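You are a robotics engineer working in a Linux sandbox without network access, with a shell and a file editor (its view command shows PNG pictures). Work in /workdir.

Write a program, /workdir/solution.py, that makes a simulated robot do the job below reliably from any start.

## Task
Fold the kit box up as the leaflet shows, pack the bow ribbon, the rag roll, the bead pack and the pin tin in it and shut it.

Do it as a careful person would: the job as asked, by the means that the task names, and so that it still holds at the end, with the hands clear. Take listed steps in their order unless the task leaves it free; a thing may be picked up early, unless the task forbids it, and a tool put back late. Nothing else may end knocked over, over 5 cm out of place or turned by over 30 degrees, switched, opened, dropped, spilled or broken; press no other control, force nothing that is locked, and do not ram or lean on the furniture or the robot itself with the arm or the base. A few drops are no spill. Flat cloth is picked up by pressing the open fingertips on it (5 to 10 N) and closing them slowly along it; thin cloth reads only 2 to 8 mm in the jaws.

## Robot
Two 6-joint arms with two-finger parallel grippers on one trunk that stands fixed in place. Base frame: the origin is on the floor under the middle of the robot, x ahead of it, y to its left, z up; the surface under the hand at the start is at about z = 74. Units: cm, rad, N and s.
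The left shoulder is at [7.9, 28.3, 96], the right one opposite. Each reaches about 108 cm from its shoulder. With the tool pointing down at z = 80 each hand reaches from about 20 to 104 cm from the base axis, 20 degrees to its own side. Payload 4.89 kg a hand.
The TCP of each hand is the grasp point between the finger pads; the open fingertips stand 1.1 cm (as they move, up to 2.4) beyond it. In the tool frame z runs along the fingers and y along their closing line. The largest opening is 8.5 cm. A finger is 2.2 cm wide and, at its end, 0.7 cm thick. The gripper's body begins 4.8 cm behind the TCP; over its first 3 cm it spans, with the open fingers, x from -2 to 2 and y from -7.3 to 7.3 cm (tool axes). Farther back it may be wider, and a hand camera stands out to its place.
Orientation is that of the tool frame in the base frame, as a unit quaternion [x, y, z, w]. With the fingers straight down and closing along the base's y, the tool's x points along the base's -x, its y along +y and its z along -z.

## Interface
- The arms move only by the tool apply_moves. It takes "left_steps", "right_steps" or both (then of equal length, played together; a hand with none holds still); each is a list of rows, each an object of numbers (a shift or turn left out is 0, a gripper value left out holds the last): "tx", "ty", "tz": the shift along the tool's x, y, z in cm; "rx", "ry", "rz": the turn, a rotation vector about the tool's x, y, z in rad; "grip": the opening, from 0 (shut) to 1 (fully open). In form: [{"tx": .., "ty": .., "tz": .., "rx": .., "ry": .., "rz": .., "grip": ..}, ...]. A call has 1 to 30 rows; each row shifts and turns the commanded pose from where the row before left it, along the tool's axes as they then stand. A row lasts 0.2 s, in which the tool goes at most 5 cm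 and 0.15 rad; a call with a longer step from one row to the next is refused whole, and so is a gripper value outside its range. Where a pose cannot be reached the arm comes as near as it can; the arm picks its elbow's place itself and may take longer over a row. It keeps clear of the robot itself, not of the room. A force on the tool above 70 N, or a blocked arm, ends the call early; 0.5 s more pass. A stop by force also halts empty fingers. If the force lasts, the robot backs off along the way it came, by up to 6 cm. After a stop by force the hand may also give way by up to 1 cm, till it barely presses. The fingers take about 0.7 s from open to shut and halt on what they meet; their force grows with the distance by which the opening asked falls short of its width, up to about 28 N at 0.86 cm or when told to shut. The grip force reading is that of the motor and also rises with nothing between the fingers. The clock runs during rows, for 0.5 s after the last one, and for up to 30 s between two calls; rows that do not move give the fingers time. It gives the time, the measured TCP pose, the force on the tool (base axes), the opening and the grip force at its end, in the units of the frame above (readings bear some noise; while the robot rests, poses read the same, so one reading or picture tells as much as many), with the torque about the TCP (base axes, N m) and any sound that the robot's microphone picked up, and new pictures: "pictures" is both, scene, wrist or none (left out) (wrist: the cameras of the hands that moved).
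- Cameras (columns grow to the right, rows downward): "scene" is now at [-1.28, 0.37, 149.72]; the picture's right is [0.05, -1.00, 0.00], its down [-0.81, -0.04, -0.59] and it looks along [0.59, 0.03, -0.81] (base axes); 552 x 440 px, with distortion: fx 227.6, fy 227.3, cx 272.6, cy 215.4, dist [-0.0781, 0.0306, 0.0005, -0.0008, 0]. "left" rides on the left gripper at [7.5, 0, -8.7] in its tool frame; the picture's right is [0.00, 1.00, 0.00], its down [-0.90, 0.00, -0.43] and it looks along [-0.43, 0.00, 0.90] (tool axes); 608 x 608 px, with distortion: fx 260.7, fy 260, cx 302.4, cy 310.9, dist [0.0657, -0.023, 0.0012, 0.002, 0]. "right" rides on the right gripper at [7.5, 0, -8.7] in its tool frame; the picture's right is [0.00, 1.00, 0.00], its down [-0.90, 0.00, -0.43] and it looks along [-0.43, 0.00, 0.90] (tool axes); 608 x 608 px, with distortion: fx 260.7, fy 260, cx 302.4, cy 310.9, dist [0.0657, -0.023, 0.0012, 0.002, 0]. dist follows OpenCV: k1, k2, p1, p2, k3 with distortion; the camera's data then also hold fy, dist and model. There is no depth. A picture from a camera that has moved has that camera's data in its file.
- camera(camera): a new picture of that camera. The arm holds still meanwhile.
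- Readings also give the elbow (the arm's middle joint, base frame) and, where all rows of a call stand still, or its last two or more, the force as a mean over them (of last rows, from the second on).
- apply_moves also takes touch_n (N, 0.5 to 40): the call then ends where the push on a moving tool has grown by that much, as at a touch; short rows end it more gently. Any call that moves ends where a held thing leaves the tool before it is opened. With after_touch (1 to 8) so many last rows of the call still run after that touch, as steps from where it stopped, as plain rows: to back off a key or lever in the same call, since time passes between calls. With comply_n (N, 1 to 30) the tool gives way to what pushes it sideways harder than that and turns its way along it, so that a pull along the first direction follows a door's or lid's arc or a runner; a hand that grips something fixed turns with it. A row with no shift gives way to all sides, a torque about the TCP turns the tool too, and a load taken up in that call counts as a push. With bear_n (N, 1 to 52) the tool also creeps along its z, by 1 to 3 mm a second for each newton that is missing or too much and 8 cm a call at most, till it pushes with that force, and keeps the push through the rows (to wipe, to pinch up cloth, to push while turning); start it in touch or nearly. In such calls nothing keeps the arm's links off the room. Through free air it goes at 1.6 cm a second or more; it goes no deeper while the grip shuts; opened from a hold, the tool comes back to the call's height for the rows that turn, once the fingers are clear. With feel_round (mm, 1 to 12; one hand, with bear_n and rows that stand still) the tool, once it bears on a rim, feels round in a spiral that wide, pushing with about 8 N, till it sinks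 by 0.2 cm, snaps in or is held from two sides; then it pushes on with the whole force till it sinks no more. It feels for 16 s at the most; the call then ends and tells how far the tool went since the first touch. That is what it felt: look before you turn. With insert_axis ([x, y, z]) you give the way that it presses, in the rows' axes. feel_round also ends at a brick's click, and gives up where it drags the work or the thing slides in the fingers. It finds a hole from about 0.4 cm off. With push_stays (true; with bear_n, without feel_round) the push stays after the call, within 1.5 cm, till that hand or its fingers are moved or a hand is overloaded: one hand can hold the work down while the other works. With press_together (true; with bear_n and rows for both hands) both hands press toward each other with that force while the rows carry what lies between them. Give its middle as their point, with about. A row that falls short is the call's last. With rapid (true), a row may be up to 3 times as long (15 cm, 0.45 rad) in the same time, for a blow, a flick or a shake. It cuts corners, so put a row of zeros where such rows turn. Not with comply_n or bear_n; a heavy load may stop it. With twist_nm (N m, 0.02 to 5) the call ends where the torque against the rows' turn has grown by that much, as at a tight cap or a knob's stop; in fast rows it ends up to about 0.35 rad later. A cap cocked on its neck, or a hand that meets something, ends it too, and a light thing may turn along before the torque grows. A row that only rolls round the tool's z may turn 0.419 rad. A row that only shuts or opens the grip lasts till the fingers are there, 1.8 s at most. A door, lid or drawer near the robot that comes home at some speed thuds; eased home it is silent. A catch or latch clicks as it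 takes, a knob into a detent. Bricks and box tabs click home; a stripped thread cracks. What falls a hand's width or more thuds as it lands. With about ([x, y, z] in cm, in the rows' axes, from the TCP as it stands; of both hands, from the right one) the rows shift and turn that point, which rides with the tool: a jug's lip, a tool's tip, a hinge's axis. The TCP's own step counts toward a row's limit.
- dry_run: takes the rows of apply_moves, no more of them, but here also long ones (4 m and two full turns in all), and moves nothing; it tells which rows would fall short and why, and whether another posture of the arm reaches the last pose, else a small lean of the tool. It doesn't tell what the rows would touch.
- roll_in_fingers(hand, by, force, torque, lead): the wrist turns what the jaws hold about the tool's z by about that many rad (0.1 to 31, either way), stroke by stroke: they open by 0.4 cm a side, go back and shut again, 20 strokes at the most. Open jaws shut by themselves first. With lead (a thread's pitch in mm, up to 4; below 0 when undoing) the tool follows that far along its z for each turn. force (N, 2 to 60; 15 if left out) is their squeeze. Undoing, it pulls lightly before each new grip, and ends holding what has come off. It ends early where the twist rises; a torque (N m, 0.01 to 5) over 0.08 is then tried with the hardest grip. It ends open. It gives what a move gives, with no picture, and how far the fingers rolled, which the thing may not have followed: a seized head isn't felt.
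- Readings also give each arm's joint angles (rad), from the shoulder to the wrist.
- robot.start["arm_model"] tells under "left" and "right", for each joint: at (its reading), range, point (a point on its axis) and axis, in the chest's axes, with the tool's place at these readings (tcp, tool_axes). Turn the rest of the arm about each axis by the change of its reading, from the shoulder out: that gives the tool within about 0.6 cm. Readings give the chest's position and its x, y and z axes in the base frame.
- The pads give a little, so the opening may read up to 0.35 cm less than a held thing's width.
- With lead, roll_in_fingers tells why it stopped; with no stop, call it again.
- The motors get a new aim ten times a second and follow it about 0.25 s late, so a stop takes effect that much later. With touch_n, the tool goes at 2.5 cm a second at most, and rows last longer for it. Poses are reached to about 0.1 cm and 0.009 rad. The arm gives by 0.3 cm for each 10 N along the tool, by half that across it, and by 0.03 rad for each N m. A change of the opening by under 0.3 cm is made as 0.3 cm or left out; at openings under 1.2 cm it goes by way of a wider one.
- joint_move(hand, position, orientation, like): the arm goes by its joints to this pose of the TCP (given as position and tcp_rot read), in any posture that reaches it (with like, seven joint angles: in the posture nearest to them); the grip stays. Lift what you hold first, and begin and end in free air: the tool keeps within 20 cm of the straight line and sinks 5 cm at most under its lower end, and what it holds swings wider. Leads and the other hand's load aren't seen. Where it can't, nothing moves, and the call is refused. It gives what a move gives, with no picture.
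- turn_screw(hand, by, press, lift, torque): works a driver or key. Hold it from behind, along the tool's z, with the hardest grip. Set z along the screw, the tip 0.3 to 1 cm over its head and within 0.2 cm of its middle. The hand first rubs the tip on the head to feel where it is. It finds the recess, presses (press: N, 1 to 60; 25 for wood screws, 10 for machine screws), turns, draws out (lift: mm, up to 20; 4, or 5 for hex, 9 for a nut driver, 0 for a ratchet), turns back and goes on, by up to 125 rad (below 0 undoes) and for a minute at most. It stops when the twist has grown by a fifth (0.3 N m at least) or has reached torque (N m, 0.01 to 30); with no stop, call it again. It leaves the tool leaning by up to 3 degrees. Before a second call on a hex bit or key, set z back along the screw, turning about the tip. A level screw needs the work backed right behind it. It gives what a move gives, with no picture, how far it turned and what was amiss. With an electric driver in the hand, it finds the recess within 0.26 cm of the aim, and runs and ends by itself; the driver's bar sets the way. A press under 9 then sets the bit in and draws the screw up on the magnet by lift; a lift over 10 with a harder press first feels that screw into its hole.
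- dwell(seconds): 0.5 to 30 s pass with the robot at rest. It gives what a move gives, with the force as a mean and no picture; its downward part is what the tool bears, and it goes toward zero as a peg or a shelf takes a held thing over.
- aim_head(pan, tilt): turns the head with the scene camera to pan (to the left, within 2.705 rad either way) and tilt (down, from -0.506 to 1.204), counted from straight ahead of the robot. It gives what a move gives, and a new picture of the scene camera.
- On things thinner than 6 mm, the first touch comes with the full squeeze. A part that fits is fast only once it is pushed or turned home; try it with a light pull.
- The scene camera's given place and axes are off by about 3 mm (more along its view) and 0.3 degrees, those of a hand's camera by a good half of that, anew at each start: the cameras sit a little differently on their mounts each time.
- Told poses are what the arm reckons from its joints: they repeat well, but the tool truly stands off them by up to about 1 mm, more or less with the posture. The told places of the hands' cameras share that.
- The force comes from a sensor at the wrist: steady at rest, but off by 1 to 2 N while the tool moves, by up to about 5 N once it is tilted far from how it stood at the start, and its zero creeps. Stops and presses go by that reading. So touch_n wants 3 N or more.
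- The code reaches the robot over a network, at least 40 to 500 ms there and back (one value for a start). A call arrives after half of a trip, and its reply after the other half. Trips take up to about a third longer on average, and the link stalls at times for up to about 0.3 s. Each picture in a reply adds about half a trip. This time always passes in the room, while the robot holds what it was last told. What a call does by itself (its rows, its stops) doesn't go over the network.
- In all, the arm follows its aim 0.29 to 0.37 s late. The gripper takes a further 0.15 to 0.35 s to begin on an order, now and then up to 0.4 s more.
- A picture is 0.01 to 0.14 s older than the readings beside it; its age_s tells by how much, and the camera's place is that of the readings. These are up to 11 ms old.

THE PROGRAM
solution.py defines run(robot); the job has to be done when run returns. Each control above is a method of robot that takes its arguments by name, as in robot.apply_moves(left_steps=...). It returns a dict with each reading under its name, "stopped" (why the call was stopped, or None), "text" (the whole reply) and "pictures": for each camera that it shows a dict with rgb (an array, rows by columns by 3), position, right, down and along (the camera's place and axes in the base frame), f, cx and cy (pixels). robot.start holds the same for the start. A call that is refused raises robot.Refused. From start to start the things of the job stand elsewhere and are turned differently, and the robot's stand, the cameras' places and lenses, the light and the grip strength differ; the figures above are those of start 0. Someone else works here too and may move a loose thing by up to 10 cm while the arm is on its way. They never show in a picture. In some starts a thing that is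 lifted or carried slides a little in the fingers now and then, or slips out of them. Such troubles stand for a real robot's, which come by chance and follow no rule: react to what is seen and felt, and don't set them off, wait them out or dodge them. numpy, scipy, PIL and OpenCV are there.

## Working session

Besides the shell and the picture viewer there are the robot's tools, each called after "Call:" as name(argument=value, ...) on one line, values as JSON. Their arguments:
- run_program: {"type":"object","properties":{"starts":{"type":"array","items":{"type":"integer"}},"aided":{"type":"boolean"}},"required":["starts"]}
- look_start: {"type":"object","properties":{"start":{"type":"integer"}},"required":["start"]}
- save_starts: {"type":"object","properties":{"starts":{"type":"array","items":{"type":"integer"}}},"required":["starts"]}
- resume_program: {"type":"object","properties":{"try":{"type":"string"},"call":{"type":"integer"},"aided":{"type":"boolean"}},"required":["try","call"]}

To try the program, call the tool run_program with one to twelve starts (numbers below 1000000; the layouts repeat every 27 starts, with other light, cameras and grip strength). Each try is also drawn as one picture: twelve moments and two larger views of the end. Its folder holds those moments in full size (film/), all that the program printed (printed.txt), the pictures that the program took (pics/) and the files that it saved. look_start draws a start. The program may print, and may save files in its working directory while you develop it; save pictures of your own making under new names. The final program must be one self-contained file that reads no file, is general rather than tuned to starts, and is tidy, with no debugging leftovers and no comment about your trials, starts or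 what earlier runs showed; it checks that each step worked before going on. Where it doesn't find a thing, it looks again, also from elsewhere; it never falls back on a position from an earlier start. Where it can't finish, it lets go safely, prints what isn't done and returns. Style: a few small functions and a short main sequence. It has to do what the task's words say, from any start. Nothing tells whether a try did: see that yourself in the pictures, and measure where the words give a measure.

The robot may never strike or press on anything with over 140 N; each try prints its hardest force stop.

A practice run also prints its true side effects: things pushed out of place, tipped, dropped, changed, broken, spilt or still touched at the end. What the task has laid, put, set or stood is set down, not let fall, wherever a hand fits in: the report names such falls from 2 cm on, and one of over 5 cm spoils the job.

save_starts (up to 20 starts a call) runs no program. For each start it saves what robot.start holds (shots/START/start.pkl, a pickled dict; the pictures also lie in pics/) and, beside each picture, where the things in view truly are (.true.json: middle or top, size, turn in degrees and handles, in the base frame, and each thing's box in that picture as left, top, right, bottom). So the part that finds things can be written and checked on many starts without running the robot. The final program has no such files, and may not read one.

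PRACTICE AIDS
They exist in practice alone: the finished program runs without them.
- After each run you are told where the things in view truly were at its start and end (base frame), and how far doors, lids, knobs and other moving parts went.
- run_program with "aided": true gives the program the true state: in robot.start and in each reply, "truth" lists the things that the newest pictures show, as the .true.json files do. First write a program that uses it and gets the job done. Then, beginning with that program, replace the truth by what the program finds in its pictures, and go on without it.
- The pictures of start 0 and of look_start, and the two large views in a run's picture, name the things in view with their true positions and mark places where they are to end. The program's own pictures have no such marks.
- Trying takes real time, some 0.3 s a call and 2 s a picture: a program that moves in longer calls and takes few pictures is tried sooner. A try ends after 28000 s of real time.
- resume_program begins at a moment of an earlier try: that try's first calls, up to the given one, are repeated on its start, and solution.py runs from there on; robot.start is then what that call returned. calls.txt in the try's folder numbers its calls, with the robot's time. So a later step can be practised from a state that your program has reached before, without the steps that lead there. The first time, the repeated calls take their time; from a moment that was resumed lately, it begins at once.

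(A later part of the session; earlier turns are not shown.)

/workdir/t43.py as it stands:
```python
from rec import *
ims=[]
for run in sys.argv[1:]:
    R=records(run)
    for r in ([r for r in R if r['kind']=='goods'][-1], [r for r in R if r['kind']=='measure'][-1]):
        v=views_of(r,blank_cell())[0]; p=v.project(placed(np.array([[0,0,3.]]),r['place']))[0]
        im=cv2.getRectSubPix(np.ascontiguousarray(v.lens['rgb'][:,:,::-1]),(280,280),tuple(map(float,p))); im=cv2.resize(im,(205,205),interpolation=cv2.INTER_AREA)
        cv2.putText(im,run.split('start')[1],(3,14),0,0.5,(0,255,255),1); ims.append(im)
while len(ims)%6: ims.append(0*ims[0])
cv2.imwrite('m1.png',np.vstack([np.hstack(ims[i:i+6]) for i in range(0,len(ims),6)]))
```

Call:
run_program(starts=[135,136,137,140,142,143,145,146,154,157,159,161])

```text
start 135: the program ran to its end; ended at 1960 s after 568 calls; force stops 0; side effects: none; picture: runs/105_start135/film.png
truly, at the start (base frame, cm): kit box middle [75.0, -6.9, 74.1], turned -140.0 degrees; bow ribbon middle [57.6, 25.5, 76.1], turned 156.0 degrees; kit box inside top [75.1, -7.0, 74.3], turned -140.0 degrees; rag roll middle [54.2, 17.7, 76.2], turned 156.0 degrees; bead pack middle [50.8, 10.2, 76.1], turned 156.0 degrees; pin tin middle [47.4, 2.7, 76.0], turned 156.0 degrees; goods board middle [52.5, 14.1, 74.4], turned 156.0 degrees; kit box inner wall middle [63.7, 6.7, 74.1], turned to -0.0 degrees (shut 90.0, open 0.0); kit box right front ear middle [57.7, -6.1, 74.1], turned to -0.0 degrees (shut 90.0, open 0.0); kit box right side middle [65.2, -15.1, 74.1], turned to 0.0 degrees (shut 90.0, open 0.0); kit box wall top middle [65.5, 4.5, 74.1], turned to -0.0 degrees (shut 90.0, open 0.0); kit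 box left front ear middle [77.3, 10.3, 74.1], turned to -0.0 degrees (shut 90.0, open 0.0); kit box front wall middle [67.5, 2.2, 74.1], turned to -0.0 degrees (shut 90.0, open 0.0); kit box right back ear middle [72.7, -24.1, 74.1], turned to 0.0 degrees (shut 90.0, open 0.0); kit box back wall middle [82.6, -16.0, 74.1], turned to -0.0 degrees (shut 90.0, open 0.0); kit box left side middle [84.9, 1.3, 74.1], turned to 0.0 degrees (shut 90.0, open 0.0)
truly, at the end (base frame, cm): 
truly, parts that move: kit box inner wall turns from 90 (shut) to 0 (open) degrees: -0 at the start, -0 to 108.5 on the way, 87.6 at the end; kit box right front ear turns from 90 (shut) to 0 (open) degrees: -0 at the start, -24.9 to 156.9 on the way, 89.6 at the end; kit box right side turns from 90 (shut) to 0 (open) degrees: 0 at the start, 0 to 146.5 on the way, 90.2 at the end; kit box wall top turns from 90 (shut) to 0 (open) degrees: -0 at the start, -0.4 to 97.5 on the way, 91.6 at the end; kit box left front ear turns from 90 (shut) to 0 (open) degrees: -0 at the start, -24.6 to 156.2 on the way, 89.6 at the end; kit box front wall turns from 90 (shut) to 0 (open) degrees: -0 at the start, -3.3 to 90.6 on the way, 89.5 at the end; kit box right back ear turns from 90 (shut) to 0 (open) degrees: 0 at the start, -25.2 to 157.1 on the way, 90.4 at the end; kit box back wall turns from 90 (shut) to 0 (open) degrees: -0 at the start, -2.8 to 90.5 on the way, 87.8 at the end

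start 136: the program ran to its end; ended at 2047 s after 544 calls; force stops 0; side effects: none; picture: runs/105_start136/film.png
truly, at the start (base frame, cm): kit box middle [47.4, -51.3, 74.1], turned 170.0 degrees; bow ribbon middle [69.0, -13.4, 76.1], turned 106.0 degrees; kit box inside top [47.4, -51.5, 74.3], turned 170.0 degrees; rag roll middle [60.8, -15.8, 76.2], turned 106.0 degrees; bead pack middle [53.0, -18.1, 76.1], turned 106.0 degrees; pin tin middle [45.0, -20.4, 76.0], turned 106.0 degrees; kit box back wall middle [45.3, -63.0, 74.1], turned to -0.0 degrees (shut 90.0, open 0.0); kit box lid middle [43.3, -74.1, 74.1], turned to 0.0 degrees (shut 90.0, open 0.0); kit box right back ear middle [32.7, -60.6, 74.1], turned to 0.0 degrees (shut 90.0, open 0.0); kit box left back ear middle [57.9, -65.2, 74.1], turned to 0.0 degrees (shut 90.0, open 0.0); kit box right lid wing middle [31.7, -72.4, 74.1], turned to 0.0 degrees (shut 90.0, open 0.0); kit box left lid wing middle [54.9, -76.5, 74.1], turned to 0.0 degrees (shut 90.0, open 0.0); goods board middle [57.0, -16.9, 74.4], turned 106.0 degrees; kit box lid flap middle [41.4, -84.8, 74.1], turned to 0.0 degrees (shut 90.0, open 0.0); kit box right side middle [34.8, -49.1, 74.1], turned to 0.0 degrees (shut 90.0, open 0.0); kit box left side middle [60.0, -53.6, 74.1], turned to 0.0 degrees (shut 90.0, open 0.0)
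truly, at the end (base frame, cm): kit box middle [48.4, -47.0, 74.1], turned -165.0 degrees; kit box inside top [48.5, -47.2, 74.3], turned -165.0 degrees; kit box lid middle [48.6, -47.7, 79.3], turned to 93.4 degrees (shut 90.0, open 0.0); kit box back wall middle [50.8, -56.0, 76.8], turned to 87.7 degrees (shut 90.0, open 0.0); kit box right lid wing middle [39.3, -49.9, 77.2], turned to 94.1 degrees (shut 90.0, open 0.0); kit box right side middle [38.6, -49.7, 76.8], turned to 90.1 degrees (shut 90.0, open 0.0); kit box wall top middle [46.1, -38.5, 79.5], turned to 90.4 degrees (shut 90.0, open 0.0); kit box left lid wing middle [57.8, -44.9, 77.2], turned to 93.7 degrees (shut 90.0, open 0.0); kit box left side middle [58.2, -44.4, 76.8], turned to 89.9 degrees (shut 90.0, open 0.0); kit box lid flap middle [46.3, -39.3, 76.9], turned to 86.4 degrees (shut 90.0, open 0.0); kit box right front ear middle [39.1, -40.4, 76.8], turned to 89.6 degrees (shut 90.0, open 0.0); kit box inner wall middle [46.2, -38.9, 76.8], turned to 88.8 degrees (shut 90.0, open 0.0); kit box front wall middle [46.0, -38.2, 76.8], turned to 89.5 degrees (shut 90.0, open 0.0); box leaflet middle [79.7, -52.7, 87.3], turned -99.0 degrees
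truly, parts that move: kit box back wall turns from 90 (shut) to 0 (open) degrees: -0 at the start, -2.8 to 90.5 on the way, 87.7 at the end; kit box lid turns from 90 (shut) to 0 (open) degrees: 0 at the start, -1.1 to 93.4 on the way, 93.4 at the end; kit box right back ear turns from 90 (shut) to 0 (open) degrees: 0 at the start, -24 to 157 on the way, 90.1 at the end; kit box left back ear turns from 90 (shut) to 0 (open) degrees: 0 at the start, -23.3 to 156.9 on the way, 90 at the end; kit box right lid wing turns from 90 (shut) to 0 (open) degrees: 0 at the start, 0 to 167.9 on the way, 94.1 at the end; kit box left lid wing turns from 90 (shut) to 0 (open) degrees: 0 at the start, 0 to 168.4 on the way, 93.7 at the end; kit box lid flap turns from 90 (shut) to 0 (open) degrees: 0 at the start, 0 to 131 on the way, 86.4 at the end; kit box right side turns from 90 (shut) to 0 (open) degrees: 0 at the start, 0 to 146.1 on the way, 90.1 at the end

start 137: the program ran to its end; ended at 2166 s after 613 calls; force stops 0; side effects: none; picture: runs/105_start137/film.png
truly, at the start (base frame, cm): kit box middle [72.4, -25.8, 74.1], turned -124.0 degrees; bow ribbon middle [65.7, 14.5, 76.1], turned 142.0 degrees; kit box inside top [72.5, -25.8, 74.3], turned -124.0 degrees; rag roll middle [60.5, 7.8, 76.2], turned 142.0 degrees; bead pack middle [55.4, 1.3, 76.1], turned 142.0 degrees; pin tin middle [50.3, -5.2, 76.0], turned 142.0 degrees; kit box right side middle [65.2, -36.4, 74.1], turned to -0.0 degrees (shut 90.0, open 0.0); kit box right front ear middle [55.5, -29.8, 74.1], turned to -0.0 degrees (shut 90.0, open 0.0); kit box right back ear middle [75.0, -42.9, 74.1], turned to 0.0 degrees (shut 90.0, open 0.0); kit box front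 wall middle [62.6, -19.1, 74.1], turned to -0.0 degrees (shut 90.0, open 0.0); kit box back wall middle [82.2, -32.4, 74.1], turned to -0.0 degrees (shut 90.0, open 0.0); kit box wall top middle [60.1, -17.5, 74.1], turned to -0.0 degrees (shut 90.0, open 0.0); kit box inner wall middle [57.7, -15.8, 74.1], turned to -0.0 degrees (shut 90.0, open 0.0); kit box left side middle [79.6, -15.1, 74.1], turned to 0.0 degrees (shut 90.0, open 0.0); kit box right lid wing middle [85.3, -48.6, 74.1], turned to 0.0 degrees (shut 90.0, open 0.0); kit box left front ear middle [69.8, -8.6, 74.1], turned to -0.0 degrees (shut 90.0, open 0.0)
truly, at the end (base frame, cm): kit box middle [67.6, -20.5, 74.1], turned -118.0 degrees
truly, parts that move: kit box right side turns from 90 (shut) to 0 (open) degrees: -0 at the start, -0 to 147.8 on the way, 90 at the end; kit box right front ear turns from 90 (shut) to 0 (open) degrees: -0 at the start, -27.8 to 157.4 on the way, 89.6 at the end; kit box right back ear turns from 90 (shut) to 0 (open) degrees: 0 at the start, -27.8 to 156.9 on the way, 90 at the end; kit box front wall turns from 90 (shut) to 0 (open) degrees: -0 at the start, -3.8 to 90.5 on the way, 89.5 at the end; kit box back wall turns from 90 (shut) to 0 (open) degrees: -0 at the start, -2.8 to 90.5 on the way, 87.7 at the end; kit box wall top turns from 90 (shut) to 0 (open) degrees: -0 at the start, -0.5 to 97.5 on the way, 89.7 at the end; kit box inner wall turns from 90 (shut) to 0 (open) degrees: -0 at the start, -0 to 108.6 on the way, 89.5 at the end; kit box left side turns from 90 (shut) to 0 (open) degrees: 0 at the start, 0 to 147.7 on the way, 89.6 at the end

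start 140: the program ran to its end; ended at 1912 s after 557 calls; force stops 0; side effects: none; picture: runs/105_start140/film.png
truly, at the start (base frame, cm): kit box middle [34.8, -53.3, 74.1], turned -171.0 degrees; bow ribbon middle [26.6, -23.5, 76.1], turned -87.0 degrees; kit box inside top [34.8, -53.5, 74.3], turned -171.0 degrees; rag roll middle [35.1, -23.0, 76.2], turned -87.0 degrees; bead pack middle [43.3, -22.5, 76.1], turned -87.0 degrees; pin tin middle [51.6, -22.0, 76.0], turned -87.0 degrees; kit box left side middle [47.4, -51.3, 74.1], turned to 0.0 degrees (shut 90.0, open 0.0); kit box left front ear middle [45.6, -39.7, 74.1], turned to -0.0 degrees (shut 90.0, open 0.0); kit box left back ear middle [49.3, -62.9, 74.1], turned to 0.0 degrees (shut 90.0, open 0.0); box leaflet middle [73.6, -53.7, 87.3], turned -100.0 degrees; kit box front wall middle [32.9, -41.7, 74.1], turned to -0.0 degrees (shut 90.0, open 0.0); kit box back wall middle [36.7, -65.0, 74.1], turned to -0.0 degrees (shut 90.0, open 0.0); kit box wall top middle [32.4, -38.7, 74.1], turned to -0.0 degrees (shut 90.0, open 0.0); goods board middle [39.1, -22.7, 74.4], turned -87.0 degrees; kit box inner wall middle [32.0, -35.8, 74.1], turned to -0.0 degrees (shut 90.0, open 0.0); kit box left lid wing middle [50.2, -74.6, 74.1], turned to 0.0 degrees (shut 90.0, open 0.0)
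truly, at the end (base frame, cm): kit box middle [45.0, -47.1, 74.1], turned 177.0 degrees; kit box inside top [44.9, -47.3, 74.3], turned 177.0 degrees; kit box lid middle [44.9, -47.9, 79.4], turned to 92.8 degrees (shut 90.0, open 0.0); kit box back wall middle [44.5, -56.4, 76.8], turned to 87.7 degrees (shut 90.0, open 0.0); kit box left back ear middle [51.8, -56.3, 76.8], turned to 89.5 degrees (shut 90.0, open 0.0); kit box left lid wing middle [54.6, -48.0, 77.3], turned to 91.5 degrees (shut 90.0, open 0.0); kit box left side middle [55.1, -47.6, 76.8], turned to 89.4 degrees (shut 90.0, open 0.0); kit box right lid wing middle [35.2, -47.1, 77.3], turned to 88.1 degrees (shut 90.0, open 0.0); kit box right side middle [34.8, -46.7, 76.8], turned to 90.0 degrees (shut 90.0, open 0.0); kit box wall top middle [45.4, -38.3, 79.4], turned to 91.1 degrees (shut 90.0, open 0.0); kit box lid flap middle [45.3, -39.1, 77.1], turned to 87.0 degrees (shut 90.0, open 0.0); kit box inner wall middle [45.4, -38.7, 76.8], turned to 88.2 degrees (shut 90.0, open 0.0); box leaflet middle [73.6, -53.7, 87.3], turned -100.0 degrees; kit box front wall middle [45.4, -38.0, 76.8], turned to 89.5 degrees (shut 90.0, open 0.0)
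truly, parts that move: kit box left side turns from 90 (shut) to 0 (open) degrees: 0 at the start, 0 to 146.9 on the way, 89.4 at the end; kit box left front ear turns from 90 (shut) to 0 (open) degrees: -0 at the start, -26.2 to 157.4 on the way, 89.6 at the end; kit box left back ear turns from 90 (shut) to 0 (open) degrees: 0 at the start, -26.6 to 156.2 on the way, 89.5 at the end; kit box front wall turns from 90 (shut) to 0 (open) degrees: -0 at the start, -2.6 to 90.5 on the way, 89.5 at the end; kit box back wall turns from 90 (shut) to 0 (open) degrees: -0 at the start, -1.1 to 90.5 on the way, 87.7 at the end; kit box wall top turns from 90 (shut) to 0 (open) degrees: -0 at the start, -0.6 to 97.6 on the way, 91.1 at the end; kit box inner wall turns from 90 (shut) to 0 (open) degrees: -0 at the start, -0 to 104.7 on the way, 88.2 at the end; kit box left lid wing turns from 90 (shut) to 0 (open) degrees: 0 at the start, 0 to 166 on the way, 91.5 at the end

start 142: the program ran to its end; ended at 2074 s after 552 calls; force stops 0; side effects: none; picture: runs/105_start142/film.png
truly, at the start (base frame, cm): kit box middle [34.6, -58.5, 74.1], turned -174.0 degrees; bow ribbon middle [28.7, -23.3, 76.1], turned -95.0 degrees; kit box inside top [34.6, -58.6, 74.3], turned -174.0 degrees; rag roll middle [37.1, -24.0, 76.2], turned -95.0 degrees; bead pack middle [45.3, -24.7, 76.1], turned -95.0 degrees; pin tin middle [53.6, -25.4, 76.0], turned -95.0 degrees; kit box front wall middle [33.5, -46.7, 74.1], turned to -0.0 degrees (shut 90.0, open 0.0); kit box wall top middle [33.2, -43.7, 74.1], turned to -0.0 degrees (shut 90.0, open 0.0); kit box left front ear middle [46.2, -45.5, 74.1], turned to -0.0 degrees (shut 90.0, open 0.0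); kit box inner wall middle [32.9, -40.8, 74.1], turned to -0.0 degrees (shut 90.0, open 0.0); kit box left side middle [47.4, -57.2, 74.1], turned to 0.0 degrees (shut 90.0, open 0.0); kit box right front ear middle [20.8, -48.0, 74.1], turned to -0.0 degrees (shut 90.0, open 0.0); kit box right side middle [21.9, -59.7, 74.1], turned to 0.0 degrees (shut 90.0, open 0.0); kit box back wall middle [35.8, -70.2, 74.1], turned to -0.0 degrees (shut 90.0, open 0.0); kit box left back ear middle [48.5, -68.9, 74.1], turned to 0.0 degrees (shut 90.0, open 0.0); kit box right back ear middle [23.0, -71.4, 74.1], turned to 0.0 degrees (shut 90.0, open 0.0)
truly, at the end (base frame, cm): kit box middle [44.1, -48.3, 74.1], turned -173.0 degrees; kit box inside top [44.1, -48.4, 74.3], turned -173.0 degrees; kit box lid middle [44.2, -49.0, 79.3], turned to 93.2 degrees (shut 90.0, open 0.0); kit box back wall middle [45.2, -57.5, 76.8], turned to 87.8 degrees (shut 90.0, open 0.0); kit box left back ear middle [52.3, -56.2, 76.8], turned to 90.0 degrees (shut 90.0, open 0.0); kit box left lid wing middle [53.6, -47.5, 77.2], turned to 93.3 degrees (shut 90.0, open 0.0); kit box right lid wing middle [34.6, -49.8, 77.2], turned to 93.8 degrees (shut 90.0, open 0.0); kit box left side middle [54.2, -47.1, 76.8], turned to 89.6 degrees (shut 90.0, open 0.0); kit box right side middle [34.0, -49.5, 76.8], turned to 89.8 degrees (shut 90.0, open 0.0); kit box wall top middle [43.0, -39.5, 79.5], turned to 90.4 degrees (shut 90.0, open 0.0); box leaflet middle [71.4, -65.3, 87.3], turned -106.0 degrees; kit box lid flap middle [43.1, -40.3, 76.9], turned to 86.6 degrees (shut 90.0, open 0.0); kit box inner wall middle [43.1, -39.9, 76.8], turned to 88.8 degrees (shut 90.0, open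 0.0); kit box front wall middle [43.0, -39.2, 76.8], turned to 89.5 degrees (shut 90.0, open 0.0)
truly, parts that move: kit box front wall turns from 90 (shut) to 0 (open) degrees: -0 at the start, -1.5 to 90.5 on the way, 89.5 at the end; kit box wall top turns from 90 (shut) to 0 (open) degrees: -0 at the start, -0.5 to 97.4 on the way, 90.4 at the end; kit box left front ear turns from 90 (shut) to 0 (open) degrees: -0 at the start, -27 to 157.8 on the way, 89.6 at the end; kit box inner wall turns from 90 (shut) to 0 (open) degrees: -0 at the start, -0 to 109.5 on the way, 88.8 at the end; kit box left side turns from 90 (shut) to 0 (open) degrees: 0 at the start, 0 to 147.1 on the way, 89.6 at the end; kit box right front ear turns from 90 (shut) to 0 (open) degrees: -0 at the start, -23.6 to 157 on the way, 89.6 at the end; kit box right side turns from 90 (shut) to 0 (open) degrees: 0 at the start, 0 to 146.1 on the way, 89.8 at the end; kit box back wall turns from 90 (shut) to 0 (open) degrees: -0 at the start, -2.7 to 90.5 on the way, 87.8 at the end

start 143: the program ran to its end; ended at 2002 s after 532 calls; force stops 0; side effects: none; picture: runs/105_start143/film.png
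truly, at the start (base frame, cm): kit box middle [69.8, -23.9, 74.1], turned -154.0 degrees; bow ribbon middle [64.8, 3.2, 76.1], turned 109.0 degrees; kit box inside top [69.8, -24.0, 74.3], turned -154.0 degrees; rag roll middle [56.8, 0.4, 76.2], turned 109.0 degrees; bead pack middle [49.0, -2.2, 76.1], turned 109.0 degrees; pin tin middle [41.2, -5.0, 76.0], turned 109.0 degrees; kit box right side middle [58.2, -29.4, 74.1], turned to 0.0 degrees (shut 90.0, open 0.0); kit box right back ear middle [63.3, -40.0, 74.1], turned to 0.0 degrees (shut 90.0, open 0.0); kit box back wall middle [74.9, -34.5, 74.1], turned to -0.0 degrees (shut 90.0, open 0.0); kit box right front ear middle [53.1, -18.8, 74.1], turned to -0.0 degrees (shut 90.0, open 0.0); kit box right lid wing middle [69.3, -50.1, 74.1], turned to 0.0 degrees (shut 90.0, open 0.0); kit box front wall middle [64.6, -13.2, 74.1], turned to -0.0 degrees (shut 90.0, open 0.0); kit box wall top middle [63.4, -10.5, 74.1], turned to -0.0 degrees (shut 90.0, open 0.0); kit box lid middle [79.8, -44.7, 74.1], turned to 0.0 degrees (shut 90.0, open 0.0); kit box inner wall middle [62.1, -7.9, 74.1], turned to -0.0 degrees (shut 90.0, open 0.0); kit box left side middle [81.3, -18.3, 74.1], turned to 0.0 degrees (shut 90.0, open 0.0)
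truly, at the end (base frame, cm): kit box middle [72.9, -22.6, 74.1], turned -136.0 degrees
truly, parts that move: kit box right side turns from 90 (shut) to 0 (open) degrees: 0 at the start, 0 to 144.4 on the way, 90 at the end; kit box right back ear turns from 90 (shut) to 0 (open) degrees: 0 at the start, -19.4 to 157.1 on the way, 91.9 at the end; kit box back wall turns from 90 (shut) to 0 (open) degrees: -0 at the start, -1.6 to 90.5 on the way, 87.9 at the end; kit box right front ear turns from 90 (shut) to 0 (open) degrees: -0 at the start, -19.1 to 157.5 on the way, 89.6 at the end; kit box right lid wing turns from 90 (shut) to 0 (open) degrees: 0 at the start, 0 to 166.1 on the way, 92.8 at the end; kit box front wall turns from 90 (shut) to 0 (open) degrees: -0 at the start, -4.7 to 90.5 on the way, 89.5 at the end; kit box wall top turns from 90 (shut) to 0 (open) degrees: -0 at the start, -0.3 to 96.7 on the way, 86.7 at the end; kit box lid turns from 90 (shut) to 0 (open) degrees: 0 at the start, -1.1 to 93.2 on the way, 93.2 at the end

start 145: the program ran to its end; ended at 2006 s after 582 calls; force stops 0; side effects: none; picture: runs/105_start145/film.png
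truly, at the start (base frame, cm): kit box middle [72.1, -7.5, 74.1], turned -132.0 degrees; bow ribbon middle [74.6, 35.7, 76.1], turned 105.0 degrees; kit box inside top [72.2, -7.6, 74.3], turned -132.0 degrees; rag roll middle [66.4, 33.6, 76.2], turned 105.0 degrees; bead pack middle [58.4, 31.4, 76.1], turned 105.0 degrees; pin tin middle [50.4, 29.3, 76.0], turned 105.0 degrees; goods board middle [62.5, 32.5, 74.4], turned 105.0 degrees; kit box right front ear middle [54.8, -9.1, 74.1], turned to -0.0 degrees (shut 90.0, open 0.0); kit box front wall middle [63.3, 0.4, 74.1], turned to -0.0 degrees (shut 90.0, open 0.0); kit box wall top middle [61.1, 2.4, 74.1], turned to -0.0 degrees (shut 90.0, open 0.0); kit box inner wall middle [58.9, 4.4, 74.1], turned to -0.0 degrees (shut 90.0, open 0.0); kit box right side middle [63.5, -17.0, 74.1], turned to 0.0 degrees (shut 90.0, open 0.0); kit box left front ear middle [72.0, 9.9, 74.1], turned to -0.0 degrees (shut 90.0, open 0.0); kit box right back ear middle [72.3, -24.9, 74.1], turned to 0.0 degrees (shut 90.0, open 0.0); kit box left side middle [80.7, 2.0, 74.1], turned to 0.0 degrees (shut 90.0, open 0.0); kit box back wall middle [80.9, -15.4, 74.1], turned to -0.0 degrees (shut 90.0, open 0.0)
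truly, at the end (base frame, cm): 
truly, parts that move: kit box right front ear turns from 90 (shut) to 0 (open) degrees: -0 at the start, -25.5 to 157.6 on the way, 89.6 at the end; kit box front wall turns from 90 (shut) to 0 (open) degrees: -0 at the start, -0 to 90.5 on the way, 89.5 at the end; kit box wall top turns from 90 (shut) to 0 (open) degrees: -0 at the start, -0.1 to 97.5 on the way, 92 at the end; kit box inner wall turns from 90 (shut) to 0 (open) degrees: -0 at the start, -0 to 109.1 on the way, 87.2 at the end; kit box right side turns from 90 (shut) to 0 (open) degrees: 0 at the start, 0 to 146.7 on the way, 90 at the end; kit box left front ear turns from 90 (shut) to 0 (open) degrees: -0 at the start, -26.3 to 157 on the way, 89.6 at the end; kit box right back ear turns from 90 (shut) to 0 (open) degrees: 0 at the start, -25.8 to 156.5 on the way, 90.5 at the end; kit box left side turns from 90 (shut) to 0 (open) degrees: 0 at the start, 0 to 147 on the way, 89.7 at the end

start 146: the program ran to its end; ended at 1894 s after 541 calls; force stops 0; side effects: none; picture: runs/105_start146/film.png
truly, at the start (base frame, cm): kit box middle [37.0, -53.5, 74.1], turned -172.0 degrees; bow ribbon middle [27.3, -18.9, 76.1], turned -101.0 degrees; kit box inside top [37.0, -53.6, 74.3], turned -172.0 degrees; rag roll middle [35.7, -20.5, 76.2], turned -101.0 degrees; bead pack middle [43.7, -22.1, 76.1], turned -101.0 degrees; pin tin middle [51.9, -23.6, 76.0], turned -101.0 degrees; kit box back wall middle [38.7, -65.2, 74.1], turned to -0.0 degrees (shut 90.0, open 0.0); kit box right side middle [24.3, -55.3, 74.1], turned to 0.0 degrees (shut 90.0, open 0.0); kit box front wall middle [35.3, -41.8, 74.1], turned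 to -0.0 degrees (shut 90.0, open 0.0); kit box left side middle [49.7, -51.6, 74.1], turned to 0.0 degrees (shut 90.0, open 0.0); kit box wall top middle [34.9, -38.8, 74.1], turned to -0.0 degrees (shut 90.0, open 0.0); kit box right back ear middle [26.0, -66.9, 74.1], turned to 0.0 degrees (shut 90.0, open 0.0); kit box right front ear middle [22.6, -43.7, 74.1], turned to -0.0 degrees (shut 90.0, open 0.0); kit box left back ear middle [51.4, -63.2, 74.1], turned to 0.0 degrees (shut 90.0, open 0.0); goods board middle [39.6, -21.3, 74.4], turned -101.0 degrees; kit box left front ear middle [48.0, -40.0, 74.1], turned to -0.0 degrees (shut 90.0, open 0.0)
truly, at the end (base frame, cm): kit box middle [40.9, -49.6, 74.1], turned -180.0 degrees; kit box inside top [40.9, -49.8, 74.3], turned -180.0 degrees; kit box lid middle [40.9, -50.3, 79.4], turned to 92.7 degrees (shut 90.0, open 0.0); kit box left back ear middle [48.1, -58.4, 76.8], turned to 90.0 degrees (shut 90.0, open 0.0); kit box back wall middle [40.9, -58.9, 76.8], turned to 87.8 degrees (shut 90.0, open 0.0); kit box left lid wing middle [50.6, -50.0, 77.3], turned to 88.6 degrees (shut 90.0, open 0.0); kit box left side middle [51.0, -49.6, 76.8], turned to 89.9 degrees (shut 90.0, open 0.0); kit box wall top middle [40.8, -40.8, 79.4], turned to 91.0 degrees (shut 90.0, open 0.0); kit box right lid wing middle [31.1, -50.0, 77.3], turned to 88.6 degrees (shut 90.0, open 0.0); kit box right side middle [30.7, -49.6, 76.8], turned to 89.4 degrees (shut 90.0, open 0.0); kit box lid flap middle [40.8, -41.6, 77.1], turned to 87.1 degrees (shut 90.0, open 0.0); kit box inner wall middle [40.8, -41.1, 76.8], turned to 88.3 degrees (shut 90.0, open 0.0); kit box front wall middle [40.8, -40.4, 76.8],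 turned to 89.5 degrees (shut 90.0, open 0.0); box leaflet middle [76.8, -57.2, 87.3], turned -94.0 degrees
truly, parts that move: kit box back wall turns from 90 (shut) to 0 (open) degrees: -0 at the start, -2.8 to 90.5 on the way, 87.8 at the end; kit box right side turns from 90 (shut) to 0 (open) degrees: 0 at the start, 0 to 145.6 on the way, 89.4 at the end; kit box front wall turns from 90 (shut) to 0 (open) degrees: -0 at the start, -3.6 to 90.6 on the way, 89.5 at the end; kit box left side turns from 90 (shut) to 0 (open) degrees: 0 at the start, 0 to 146.9 on the way, 89.9 at the end; kit box wall top turns from 90 (shut) to 0 (open) degrees: -0 at the start, -0.6 to 97.4 on the way, 91 at the end; kit box right back ear turns from 90 (shut) to 0 (open) degrees: 0 at the start, -22.5 to 157.9 on the way, 91 at the end; kit box right front ear turns from 90 (shut) to 0 (open) degrees: -0 at the start, -22.2 to 157.2 on the way, 89.6 at the end; kit box left back ear turns from 90 (shut) to 0 (open) degrees: 0 at the start, -26.6 to 156.2 on the way, 90 at the end

start 154: the program ran to its end; ended at 2193 s after 564 calls; force stops 0; side effects: none; picture: runs/105_start154/film.png
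truly, at the start (base frame, cm): kit box middle [82.1, -25.6, 74.1], turned -148.0 degrees; bow ribbon middle [71.1, 25.4, 76.1], turned 168.0 degrees; kit box inside top [82.2, -25.8, 74.3], turned -148.0 degrees; rag roll middle [69.3, 17.1, 76.2], turned 168.0 degrees; bead pack middle [67.6, 9.1, 76.1], turned 168.0 degrees; pin tin middle [65.8, 1.0, 76.0], turned 168.0 degrees; kit box right front ear middle [65.0, -22.5, 74.1], turned to -0.0 degrees (shut 90.0, open 0.0); kit box right side middle [71.2, -32.5, 74.1], turned to -0.0 degrees (shut 90.0, open 0.0); kit box front wall middle [75.8, -15.6, 74.1], turned to -0.0 degrees (shut 90.0, open 0.0); kit box wall top middle [74.2, -13.1, 74.1], turned to -0.0 degrees (shut 90.0, open 0.0); kit box inner wall middle [72.6, -10.6, 74.1], turned to -0.0 degrees (shut 90.0, open 0.0); kit box right back ear middle [77.5, -42.4, 74.1], turned to 0.0 degrees (shut 90.0, open 0.0); kit box back wall middle [88.4, -35.6, 74.1], turned to -0.0 degrees (shut 90.0, open 0.0); goods board middle [68.4, 13.2, 74.4], turned 168.0 degrees; kit box left front ear middle [86.7, -8.9, 74.1], turned to -0.0 degrees (shut 90.0, open 0.0); kit box left side middle [92.9, -18.8, 74.1], turned to 0.0 degrees (shut 90.0, open 0.0)
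truly, at the end (base frame, cm): kit box middle [83.8, -13.7, 74.1], turned -166.0 degrees
truly, parts that move: kit box right front ear turns from 90 (shut) to 0 (open) degrees: -0 at the start, -24.5 to 157.5 on the way, 89.6 at the end; kit box right side turns from 90 (shut) to 0 (open) degrees: -0 at the start, -0 to 146.4 on the way, 89.7 at the end; kit box front wall turns from 90 (shut) to 0 (open) degrees: -0 at the start, -3.8 to 90.6 on the way, 89.5 at the end; kit box wall top turns from 90 (shut) to 0 (open) degrees: -0 at the start, -0.3 to 97.2 on the way, 85.2 at the end; kit box inner wall turns from 90 (shut) to 0 (open) degrees: -0 at the start, -0 to 109.2 on the way, 94 at the end; kit box right back ear turns from 90 (shut) to 0 (open) degrees: 0 at the start, -24.9 to 156.9 on the way, 90.1 at the end; kit box back wall turns from 90 (shut) to 0 (open) degrees: -0 at the start, -2.7 to 90.5 on the way, 87.7 at the end; kit box left front ear turns from 90 (shut) to 0 (open) degrees: -0 at the start, -25.6 to 157.5 on the way, 89.6 at the end

start 157: the program ran to its end; ended at 2000 s after 576 calls; force stops 0; side effects: none; picture: runs/105_start157/film.png
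truly, at the start (base frame, cm): kit box middle [76.8, -3.7, 74.1], turned -175.0 degrees; bow ribbon middle [51.2, 10.3, 76.1], turned -32.0 degrees; kit box inside top [76.8, -3.8, 74.3], turned -175.0 degrees; rag roll middle [55.7, 17.5, 76.2], turned -32.0 degrees; bead pack middle [60.1, 24.4, 76.1], turned -32.0 degrees; pin tin middle [64.6, 31.4, 76.0], turned -32.0 degrees; kit box right back ear middle [65.0, -16.5, 74.1], turned to 0.0 degrees (shut 90.0, open 0.0); kit box right side middle [64.0, -4.7, 74.1], turned to 0.0 degrees (shut 90.0, open 0.0); kit box right lid wing middle [67.0, -28.0, 74.1], turned to 0.0 degrees (shut 90.0, open 0.0); kit box right front ear middle [63.1, 7.0, 74.1], turned to 0.0 degrees (shut 90.0, open 0.0); kit box back wall middle [77.8, -15.5, 74.1], turned to -0.0 degrees (shut 90.0, open 0.0); goods board middle [57.9, 20.9, 74.4], turned -32.0 degrees; kit box lid middle [78.7, -26.7, 74.1], turned to 0.0 degrees (shut 90.0, open 0.0); kit box front wall middle [75.8, 8.1, 74.1], turned to -0.0 degrees (shut 90.0, open 0.0); kit box wall top middle [75.6, 11.1, 74.1], turned to -0.0 degrees (shut 90.0, open 0.0); kit box inner wall middle [75.3, 14.0, 74.1], turned to 0.0 degrees (shut 90.0, open 0.0)
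truly, at the end (base frame, cm): 
truly, parts that move: kit box right back ear turns from 90 (shut) to 0 (open) degrees: 0 at the start, -23.4 to 157.4 on the way, 91.4 at the end; kit box right side turns from 90 (shut) to 0 (open) degrees: 0 at the start, 0 to 145.9 on the way, 90.1 at the end; kit box right lid wing turns from 90 (shut) to 0 (open) degrees: 0 at the start, 0 to 166.3 on the way, 92.7 at the end; kit box right front ear turns from 90 (shut) to 0 (open) degrees: 0 at the start, -23 to 157.2 on the way, 89.6 at the end; kit box back wall turns from 90 (shut) to 0 (open) degrees: -0 at the start, -2 to 90.5 on the way, 87.8 at the end; kit box lid turns from 90 (shut) to 0 (open) degrees: 0 at the start, -1.5 to 93.1 on the way, 93.1 at the end; kit box front wall turns from 90 (shut) to 0 (open) degrees: -0 at the start, -0 to 90.6 on the way, 89.5 at the end; kit box wall top turns from 90 (shut) to 0 (open) degrees: -0 at the start, -0.1 to 97 on the way, 88.5 at the end

start 159: the program ran to its end; ended at 1928 s after 527 calls; force stops 1, the hardest at 70 N; side effects: none; picture: runs/105_start159/film.png
truly, at the start (base frame, cm): kit box middle [47.4, -55.4, 74.1], turned -151.0 degrees; bow ribbon middle [33.4, -23.1, 76.1], turned -81.0 degrees; kit box inside top [47.5, -55.6, 74.3], turned -151.0 degrees; rag roll middle [41.8, -21.7, 76.2], turned -81.0 degrees; bead pack middle [49.9, -20.4, 76.1], turned -81.0 degrees; pin tin middle [58.0, -19.1, 76.0], turned -81.0 degrees; kit box back wall middle [53.2, -65.8, 74.1], turned to -0.0 degrees (shut 90.0, open 0.0); kit box right side middle [36.2, -61.6, 74.1], turned to 0.0 degrees (shut 90.0, open 0.0); kit box front wall middle [41.7, -45.1, 74.1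], turned to -0.0 degrees (shut 90.0, open 0.0); kit box left side middle [58.6, -49.2, 74.1], turned to 0.0 degrees (shut 90.0, open 0.0); kit box right back ear middle [41.9, -71.9, 74.1], turned to 0.0 degrees (shut 90.0, open 0.0); kit box wall top middle [40.3, -42.5, 74.1], turned to -0.0 degrees (shut 90.0, open 0.0); goods board middle [45.7, -21.1, 74.4], turned -81.0 degrees; kit box right front ear middle [30.5, -51.3, 74.1], turned to -0.0 degrees (shut 90.0, open 0.0); kit box left back ear middle [64.3, -59.5, 74.1], turned to 0.0 degrees (shut 90.0, open 0.0); kit box inner wall middle [38.8, -39.9, 74.1], turned to -0.0 degrees (shut 90.0, open 0.0)
truly, at the end (base frame, cm): kit box middle [49.8, -45.4, 74.1], turned -174.0 degrees; kit box inside top [49.8, -45.6, 74.3], turned -174.0 degrees; kit box back wall middle [50.7, -54.6, 76.8], turned to 87.8 degrees (shut 90.0, open 0.0); kit box lid middle [49.8, -46.1, 79.3], turned to 93.0 degrees (shut 90.0, open 0.0); kit box right lid wing middle [40.3, -46.8, 77.2], turned to 93.7 degrees (shut 90.0, open 0.0); kit box left back ear middle [57.9, -53.4, 76.8], turned to 91.5 degrees (shut 90.0, open 0.0); kit box right side middle [39.6, -46.5, 76.8], turned to 89.5 degrees (shut 90.0, open 0.0); kit box left lid wing middle [59.3, -44.8, 77.2], turned to 93.6 degrees (shut 90.0, open 0.0); kit box wall top middle [48.8, -36.6, 79.5], turned to 90.4 degrees (shut 90.0, open 0.0); kit box left side middle [59.8, -44.4, 76.8], turned to 90.1 degrees (shut 90.0, open 0.0); kit box lid flap middle [48.9, -37.5, 77.0], turned to 86.8 degrees (shut 90.0, open 0.0); kit box right front ear middle [41.6, -37.4, 76.8], turned to 89.6 degrees (shut 90.0, open 0.0); kit box inner wall middle [48.8, -37.0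, 76.8], turned to 88.8 degrees (shut 90.0, open 0.0); kit box front wall middle [48.8, -36.3, 76.8], turned to 89.5 degrees (shut 90.0, open 0.0)
truly, parts that move: kit box back wall turns from 90 (shut) to 0 (open) degrees: -0 at the start, -2.5 to 90.5 on the way, 87.8 at the end; kit box right side turns from 90 (shut) to 0 (open) degrees: 0 at the start, 0 to 146.3 on the way, 89.5 at the end; kit box front wall turns from 90 (shut) to 0 (open) degrees: -0 at the start, -3.6 to 90.6 on the way, 89.5 at the end; kit box left side turns from 90 (shut) to 0 (open) degrees: 0 at the start, 0 to 146.2 on the way, 90.1 at the end; kit box right back ear turns from 90 (shut) to 0 (open) degrees: 0 at the start, -24.6 to 157 on the way, 91.2 at the end; kit box wall top turns from 90 (shut) to 0 (open) degrees: -0 at the start, -0.5 to 97.4 on the way, 90.4 at the end; kit box right front ear turns from 90 (shut) to 0 (open) degrees: -0 at the start, -24.3 to 157 on the way, 89.6 at the end; kit box left back ear turns from 90 (shut) to 0 (open) degrees: 0 at the start, -24.1 to 156.9 on the way, 91.5 at the end

start 161: the program ran to its end; ended at 1865 s after 530 calls; force stops 0; side effects: none; picture: runs/105_start161/film.png
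truly, at the start (base frame, cm): kit box middle [36.0, -55.6, 74.1], turned -161.0 degrees; bow ribbon middle [32.4, -26.5, 76.1], turned -78.0 degrees; kit box inside top [36.0, -55.8, 74.3], turned -161.0 degrees; rag roll middle [40.7, -24.7, 76.2], turned -78.0 degrees; bead pack middle [48.7, -23.0, 76.1], turned -78.0 degrees; pin tin middle [56.8, -21.2, 76.0], turned -78.0 degrees; kit box front wall middle [32.2, -44.4, 74.1], turned to -0.0 degrees (shut 90.0, open 0.0); kit box left front ear middle [44.4, -40.4, 74.1], turned to -0.0 degrees (shut 90.0, open 0.0); kit box wall top middle [31.2, -41.6, 74.1], turned to -0.0 degrees (shut 90.0, open 0.0); kit box left side middle [48.1, -51.5, 74.1], turned to 0.0 degrees (shut 90.0, open 0.0); kit box inner wall middle [30.3, -38.8, 74.1], turned to -0.0 degrees (shut 90.0, open 0.0); kit box right front ear middle [20.1, -48.6, 74.1], turned to -0.0 degrees (shut 90.0, open 0.0); kit box right side middle [23.8, -59.7, 74.1], turned to 0.0 degrees (shut 90.0, open 0.0); kit box back wall middle [39.8, -66.8, 74.1], turned to -0.0 degrees (shut 90.0, open 0.0); kit box left back ear middle [51.9, -62.7, 74.1], turned to 0.0 degrees (shut 90.0, open 0.0); goods board middle [44.6, -23.9, 74.4], turned -78.0 degrees
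truly, at the end (base frame, cm): kit box middle [39.5, -49.5, 74.1], turned 174.0 degrees; kit box inside top [39.5, -49.6, 74.3], turned 174.0 degrees; kit box left back ear middle [45.7, -59.1, 76.8], turned to 89.5 degrees (shut 90.0, open 0.0); kit box lid middle [39.4, -50.2, 79.3], turned to 93.1 degrees (shut 90.0, open 0.0); kit box back wall middle [38.4, -58.7, 76.8], turned to 87.7 degrees (shut 90.0, open 0.0); kit box left lid wing middle [49.0, -50.9, 77.2], turned to 91.3 degrees (shut 90.0, open 0.0); kit box left side middle [49.6, -50.6, 76.8], turned to 89.4 degrees (shut 90.0, open 0.0); box leaflet middle [69.9, -64.6, 87.3], turned -92.0 degrees; kit box wall top middle [40.5, -40.7, 79.5], turned to 90.2 degrees (shut 90.0, open 0.0); kit box right lid wing middle [29.8, -48.8, 77.2], turned to 89.1 degrees (shut 90.0, open 0.0); kit box lid flap middle [40.4, -41.5, 77.0], turned to 86.7 degrees (shut 90.0, open 0.0); kit box inner wall middle [40.4, -41.1, 76.8], turned to 89.1 degrees (shut 90.0, open 0.0); kit box right side middle [29.4, -48.3, 76.8], turned to 89.8 degrees (shut 90.0, open 0.0); kit box front wall middle [40.5, -40.3, 76.8], turned to 89.5 degrees (shut 90.0, open 0.0)
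truly, parts that move: kit box front wall turns from 90 (shut) to 0 (open) degrees: -0 at the start, -3.3 to 90.5 on the way, 89.5 at the end; kit box left front ear turns from 90 (shut) to 0 (open) degrees: -0 at the start, -27.8 to 156.7 on the way, 89.6 at the end; kit box wall top turns from 90 (shut) to 0 (open) degrees: -0 at the start, -0.5 to 97.1 on the way, 90.2 at the end; kit box left side turns from 90 (shut) to 0 (open) degrees: 0 at the start, 0 to 147.5 on the way, 89.4 at the end; kit box inner wall turns from 90 (shut) to 0 (open) degrees: -0 at the start, -0.4 to 105.6 on the way, 89.1 at the end; kit box right front ear turns from 90 (shut) to 0 (open) degrees: -0 at the start, -24.4 to 158.1 on the way, 89.6 at the end; kit box right side turns from 90 (shut) to 0 (open) degrees: 0 at the start, 0 to 146.4 on the way, 89.8 at the end; kit box back wall turns from 90 (shut) to 0 (open) degrees: -0 at the start, -1.8 to 90.5 on the way, 87.7 at the end
```

```bash
cd /workdir; for d in runs/105_start*; do echo "== ${d##*start}: $(cat $d/printed.txt | head -3)"; grep -E '!|failed|NO FIT|END|glance|jump|sync' $d/log.txt | grep -v 'force \(left\|right\) tuck_in\|transfer [0-9]* stopped in row . (.* hand): the force on the tool changed' | cut -c1-175; done; python3 t43.py runs/105_start*
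```

```text
== 135: 
[26]   sync left [ 0.5  0.2 -0.1] mrad 5
[734]   sync left [-0.3 -0.  -0.8] mrad 6
[794]   sync left [-0.1  0.  -1. ] mrad 9
[942]    ! right lock_in 1325 heard: click, click [-1.3 -0.  -0.4]
[1938] END run [] fr=90 to=90 in=90 ba=88 li=93 fl=45 ls=90 lw=88 lfe=90 lbe=91 rs=90 rw=92 rfe=90 rbe=90 cpu 99
== 136: 
[827]   sync left [ 0.4  0.  -0.6] mrad 11
[995]    ! right lock_in 1325 heard: click, click [-0.8  0.3  0. ]
[1726]    ! right carry 1645 stopped in row 3 (right hand): the force on the tool changed by as much as was asked; the commanded pose now lies on the row's line, as far along 
[2016] END run [] fr=90 to=90 in=90 ba=88 li=93 fl=72 ls=90 lw=93 lfe=90 lbe=90 rs=90 rw=95 rfe=90 rbe=91 cpu 116
== 137: 
[1016]   sync left [-0.2 -0.3 -0.6] mrad 12
[1142]    ! right lock_in 1325 heard: click, click [0.1 0.8 0.2]
[1894]    ! right transfer 1627 heard: thud | stopped in row 25 (right hand): the held thing left the tool; the commanded pose is now the measured one [0.5 0.7 0.6]
[1912]    ! right carry 1645 stopped in row 3 (right hand): the force on the tool changed by as much as was asked; the commanded pose now lies on the row's line, as far along 
[2144] END run [] fr=90 to=90 in=90 ba=88 li=93 fl=69 ls=90 lw=92 lfe=90 lbe=91 rs=90 rw=91 rfe=90 rbe=90 cpu 114
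== 140: 
[769]   sync left [ 0.   0.2 -1.4] mrad 6
[819]   sync left [ 0.3  0.  -0.7] mrad 8
[981]    ! right lock_in 1325 heard: click, click [-0.2  1.   0.5]
[1885] END run [] fr=90 to=90 in=90 ba=87 li=94 fl=71 ls=90 lw=91 lfe=90 lbe=90 rs=90 rw=85 rfe=90 rbe=92 cpu 115
== 142: 
[41]   sync left [-0.6  0.1  0.3] mrad 4
[632]   sync left [ 0.9 -0.3  0.3] mrad 20
[845]   sync left [-0.1 -0.  -0.7] mrad 6
[1088]    ! right lock_in 1325 heard: click, click [ 0.3 -0.3  0. ]
[2049] END run [] fr=90 to=90 in=90 ba=90 li=89 fl=74 ls=90 lw=93 lfe=90 lbe=72 rs=90 rw=93 rfe=90 rbe=92 cpu 136
== 143: 
[28]   sync left [-0.2  0.  -0.6] mrad 5
[969]    ! right lock_in 1325 heard: click, click [ 1.1  0.3 -0.4]
[1976] END run [] fr=90 to=90 in=90 ba=88 li=94 fl=81 ls=90 lw=93 lfe=90 lbe=93 rs=90 rw=92 rfe=90 rbe=91 cpu 106
== 145: 
[812]   sync left [-0.  -0.1 -0.6] mrad 8
[882]   sync left [-0.  -0.  -0.6] mrad 9
[1005]    ! right lock_in 1325 heard: click, click [-0.5  0.5 -0.6]
[1984] END run [] fr=90 to=90 in=90 ba=89 li=90 fl=89 ls=90 lw=87 lfe=90 lbe=78 rs=90 rw=92 rfe=90 rbe=81 cpu 107
== 146: 
[48]   sync left [-0.5 -0.  -0.3] mrad 6
[776]   sync left [ 0.   0.2 -1.5] mrad 7
[990]    ! right lock_in 1325 heard: click, click [ 0.2 -0.1 -0.2]
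[1871] END run [] fr=90 to=90 in=90 ba=89 li=91 fl=72 ls=90 lw=88 lfe=90 lbe=89 rs=90 rw=89 rfe=90 rbe=93 cpu 119
== 154: 
[696]   sync left [ 0.6 -0.1 -0.3] mrad 15
[846]   sync left [ 0.  0. -1.] mrad 10
[1071]    ! right lock_in 1325 heard: click, click [ 0.2  0.8 -0.3]
[2167] END run [] fr=90 to=90 in=90 ba=91 li=89 fl=72 ls=90 lw=90 lfe=90 lbe=90 rs=90 rw=95 rfe=90 rbe=90 cpu 170
== 157: 
[786]   sync left [-0.2 -0.2 -0.6] mrad 7
[847]   sync left [-0.2 -0.2 -0.6] mrad 12
[1003]    ! right lock_in 1325 heard: click, click [-1.1 -1.3 -0.5]
[1982] END run [] fr=90 to=90 in=90 ba=88 li=93 fl=45 ls=90 lw=93 lfe=90 lbe=92 rs=90 rw=91 rfe=90 rbe=91 cpu 114
[1994]    ! left stand_clear 1682 left hand out of reach, approached as far as the arm can: row 8 (row 8: joint 3 at its end (1 is at the shoulder); short by 1.5 cm and 0.0 ra
== 159: 
[58]   sync left [-0.7 -0.1  0.1] mrad 6
[179]    ! right lift_edge 1116 stopped in row 12 (right hand): the force on the tool passed its limit at 70 N (the readings are from after the stop); the commanded pose is no
[963]    ! right lock_in 1325 heard: click, click [-0.7  0.8 -0.4]
[1901] END run [] fr=90 to=90 in=90 ba=87 li=94 fl=70 ls=90 lw=96 lfe=90 lbe=92 rs=90 rw=93 rfe=90 rbe=92 cpu 127
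== 161: 
[32]   sync left [0.5 0.  0.4] mrad 6
[902]    ! right lock_in 1325 heard: click, click [ 0.1  0.5 -0.2]
[1842] END run [] fr=90 to=90 in=90 ba=87 li=94 fl=70 ls=90 lw=91 lfe=90 lbe=89 rs=90 rw=89 rfe=90 rbe=91 cpu 117
```

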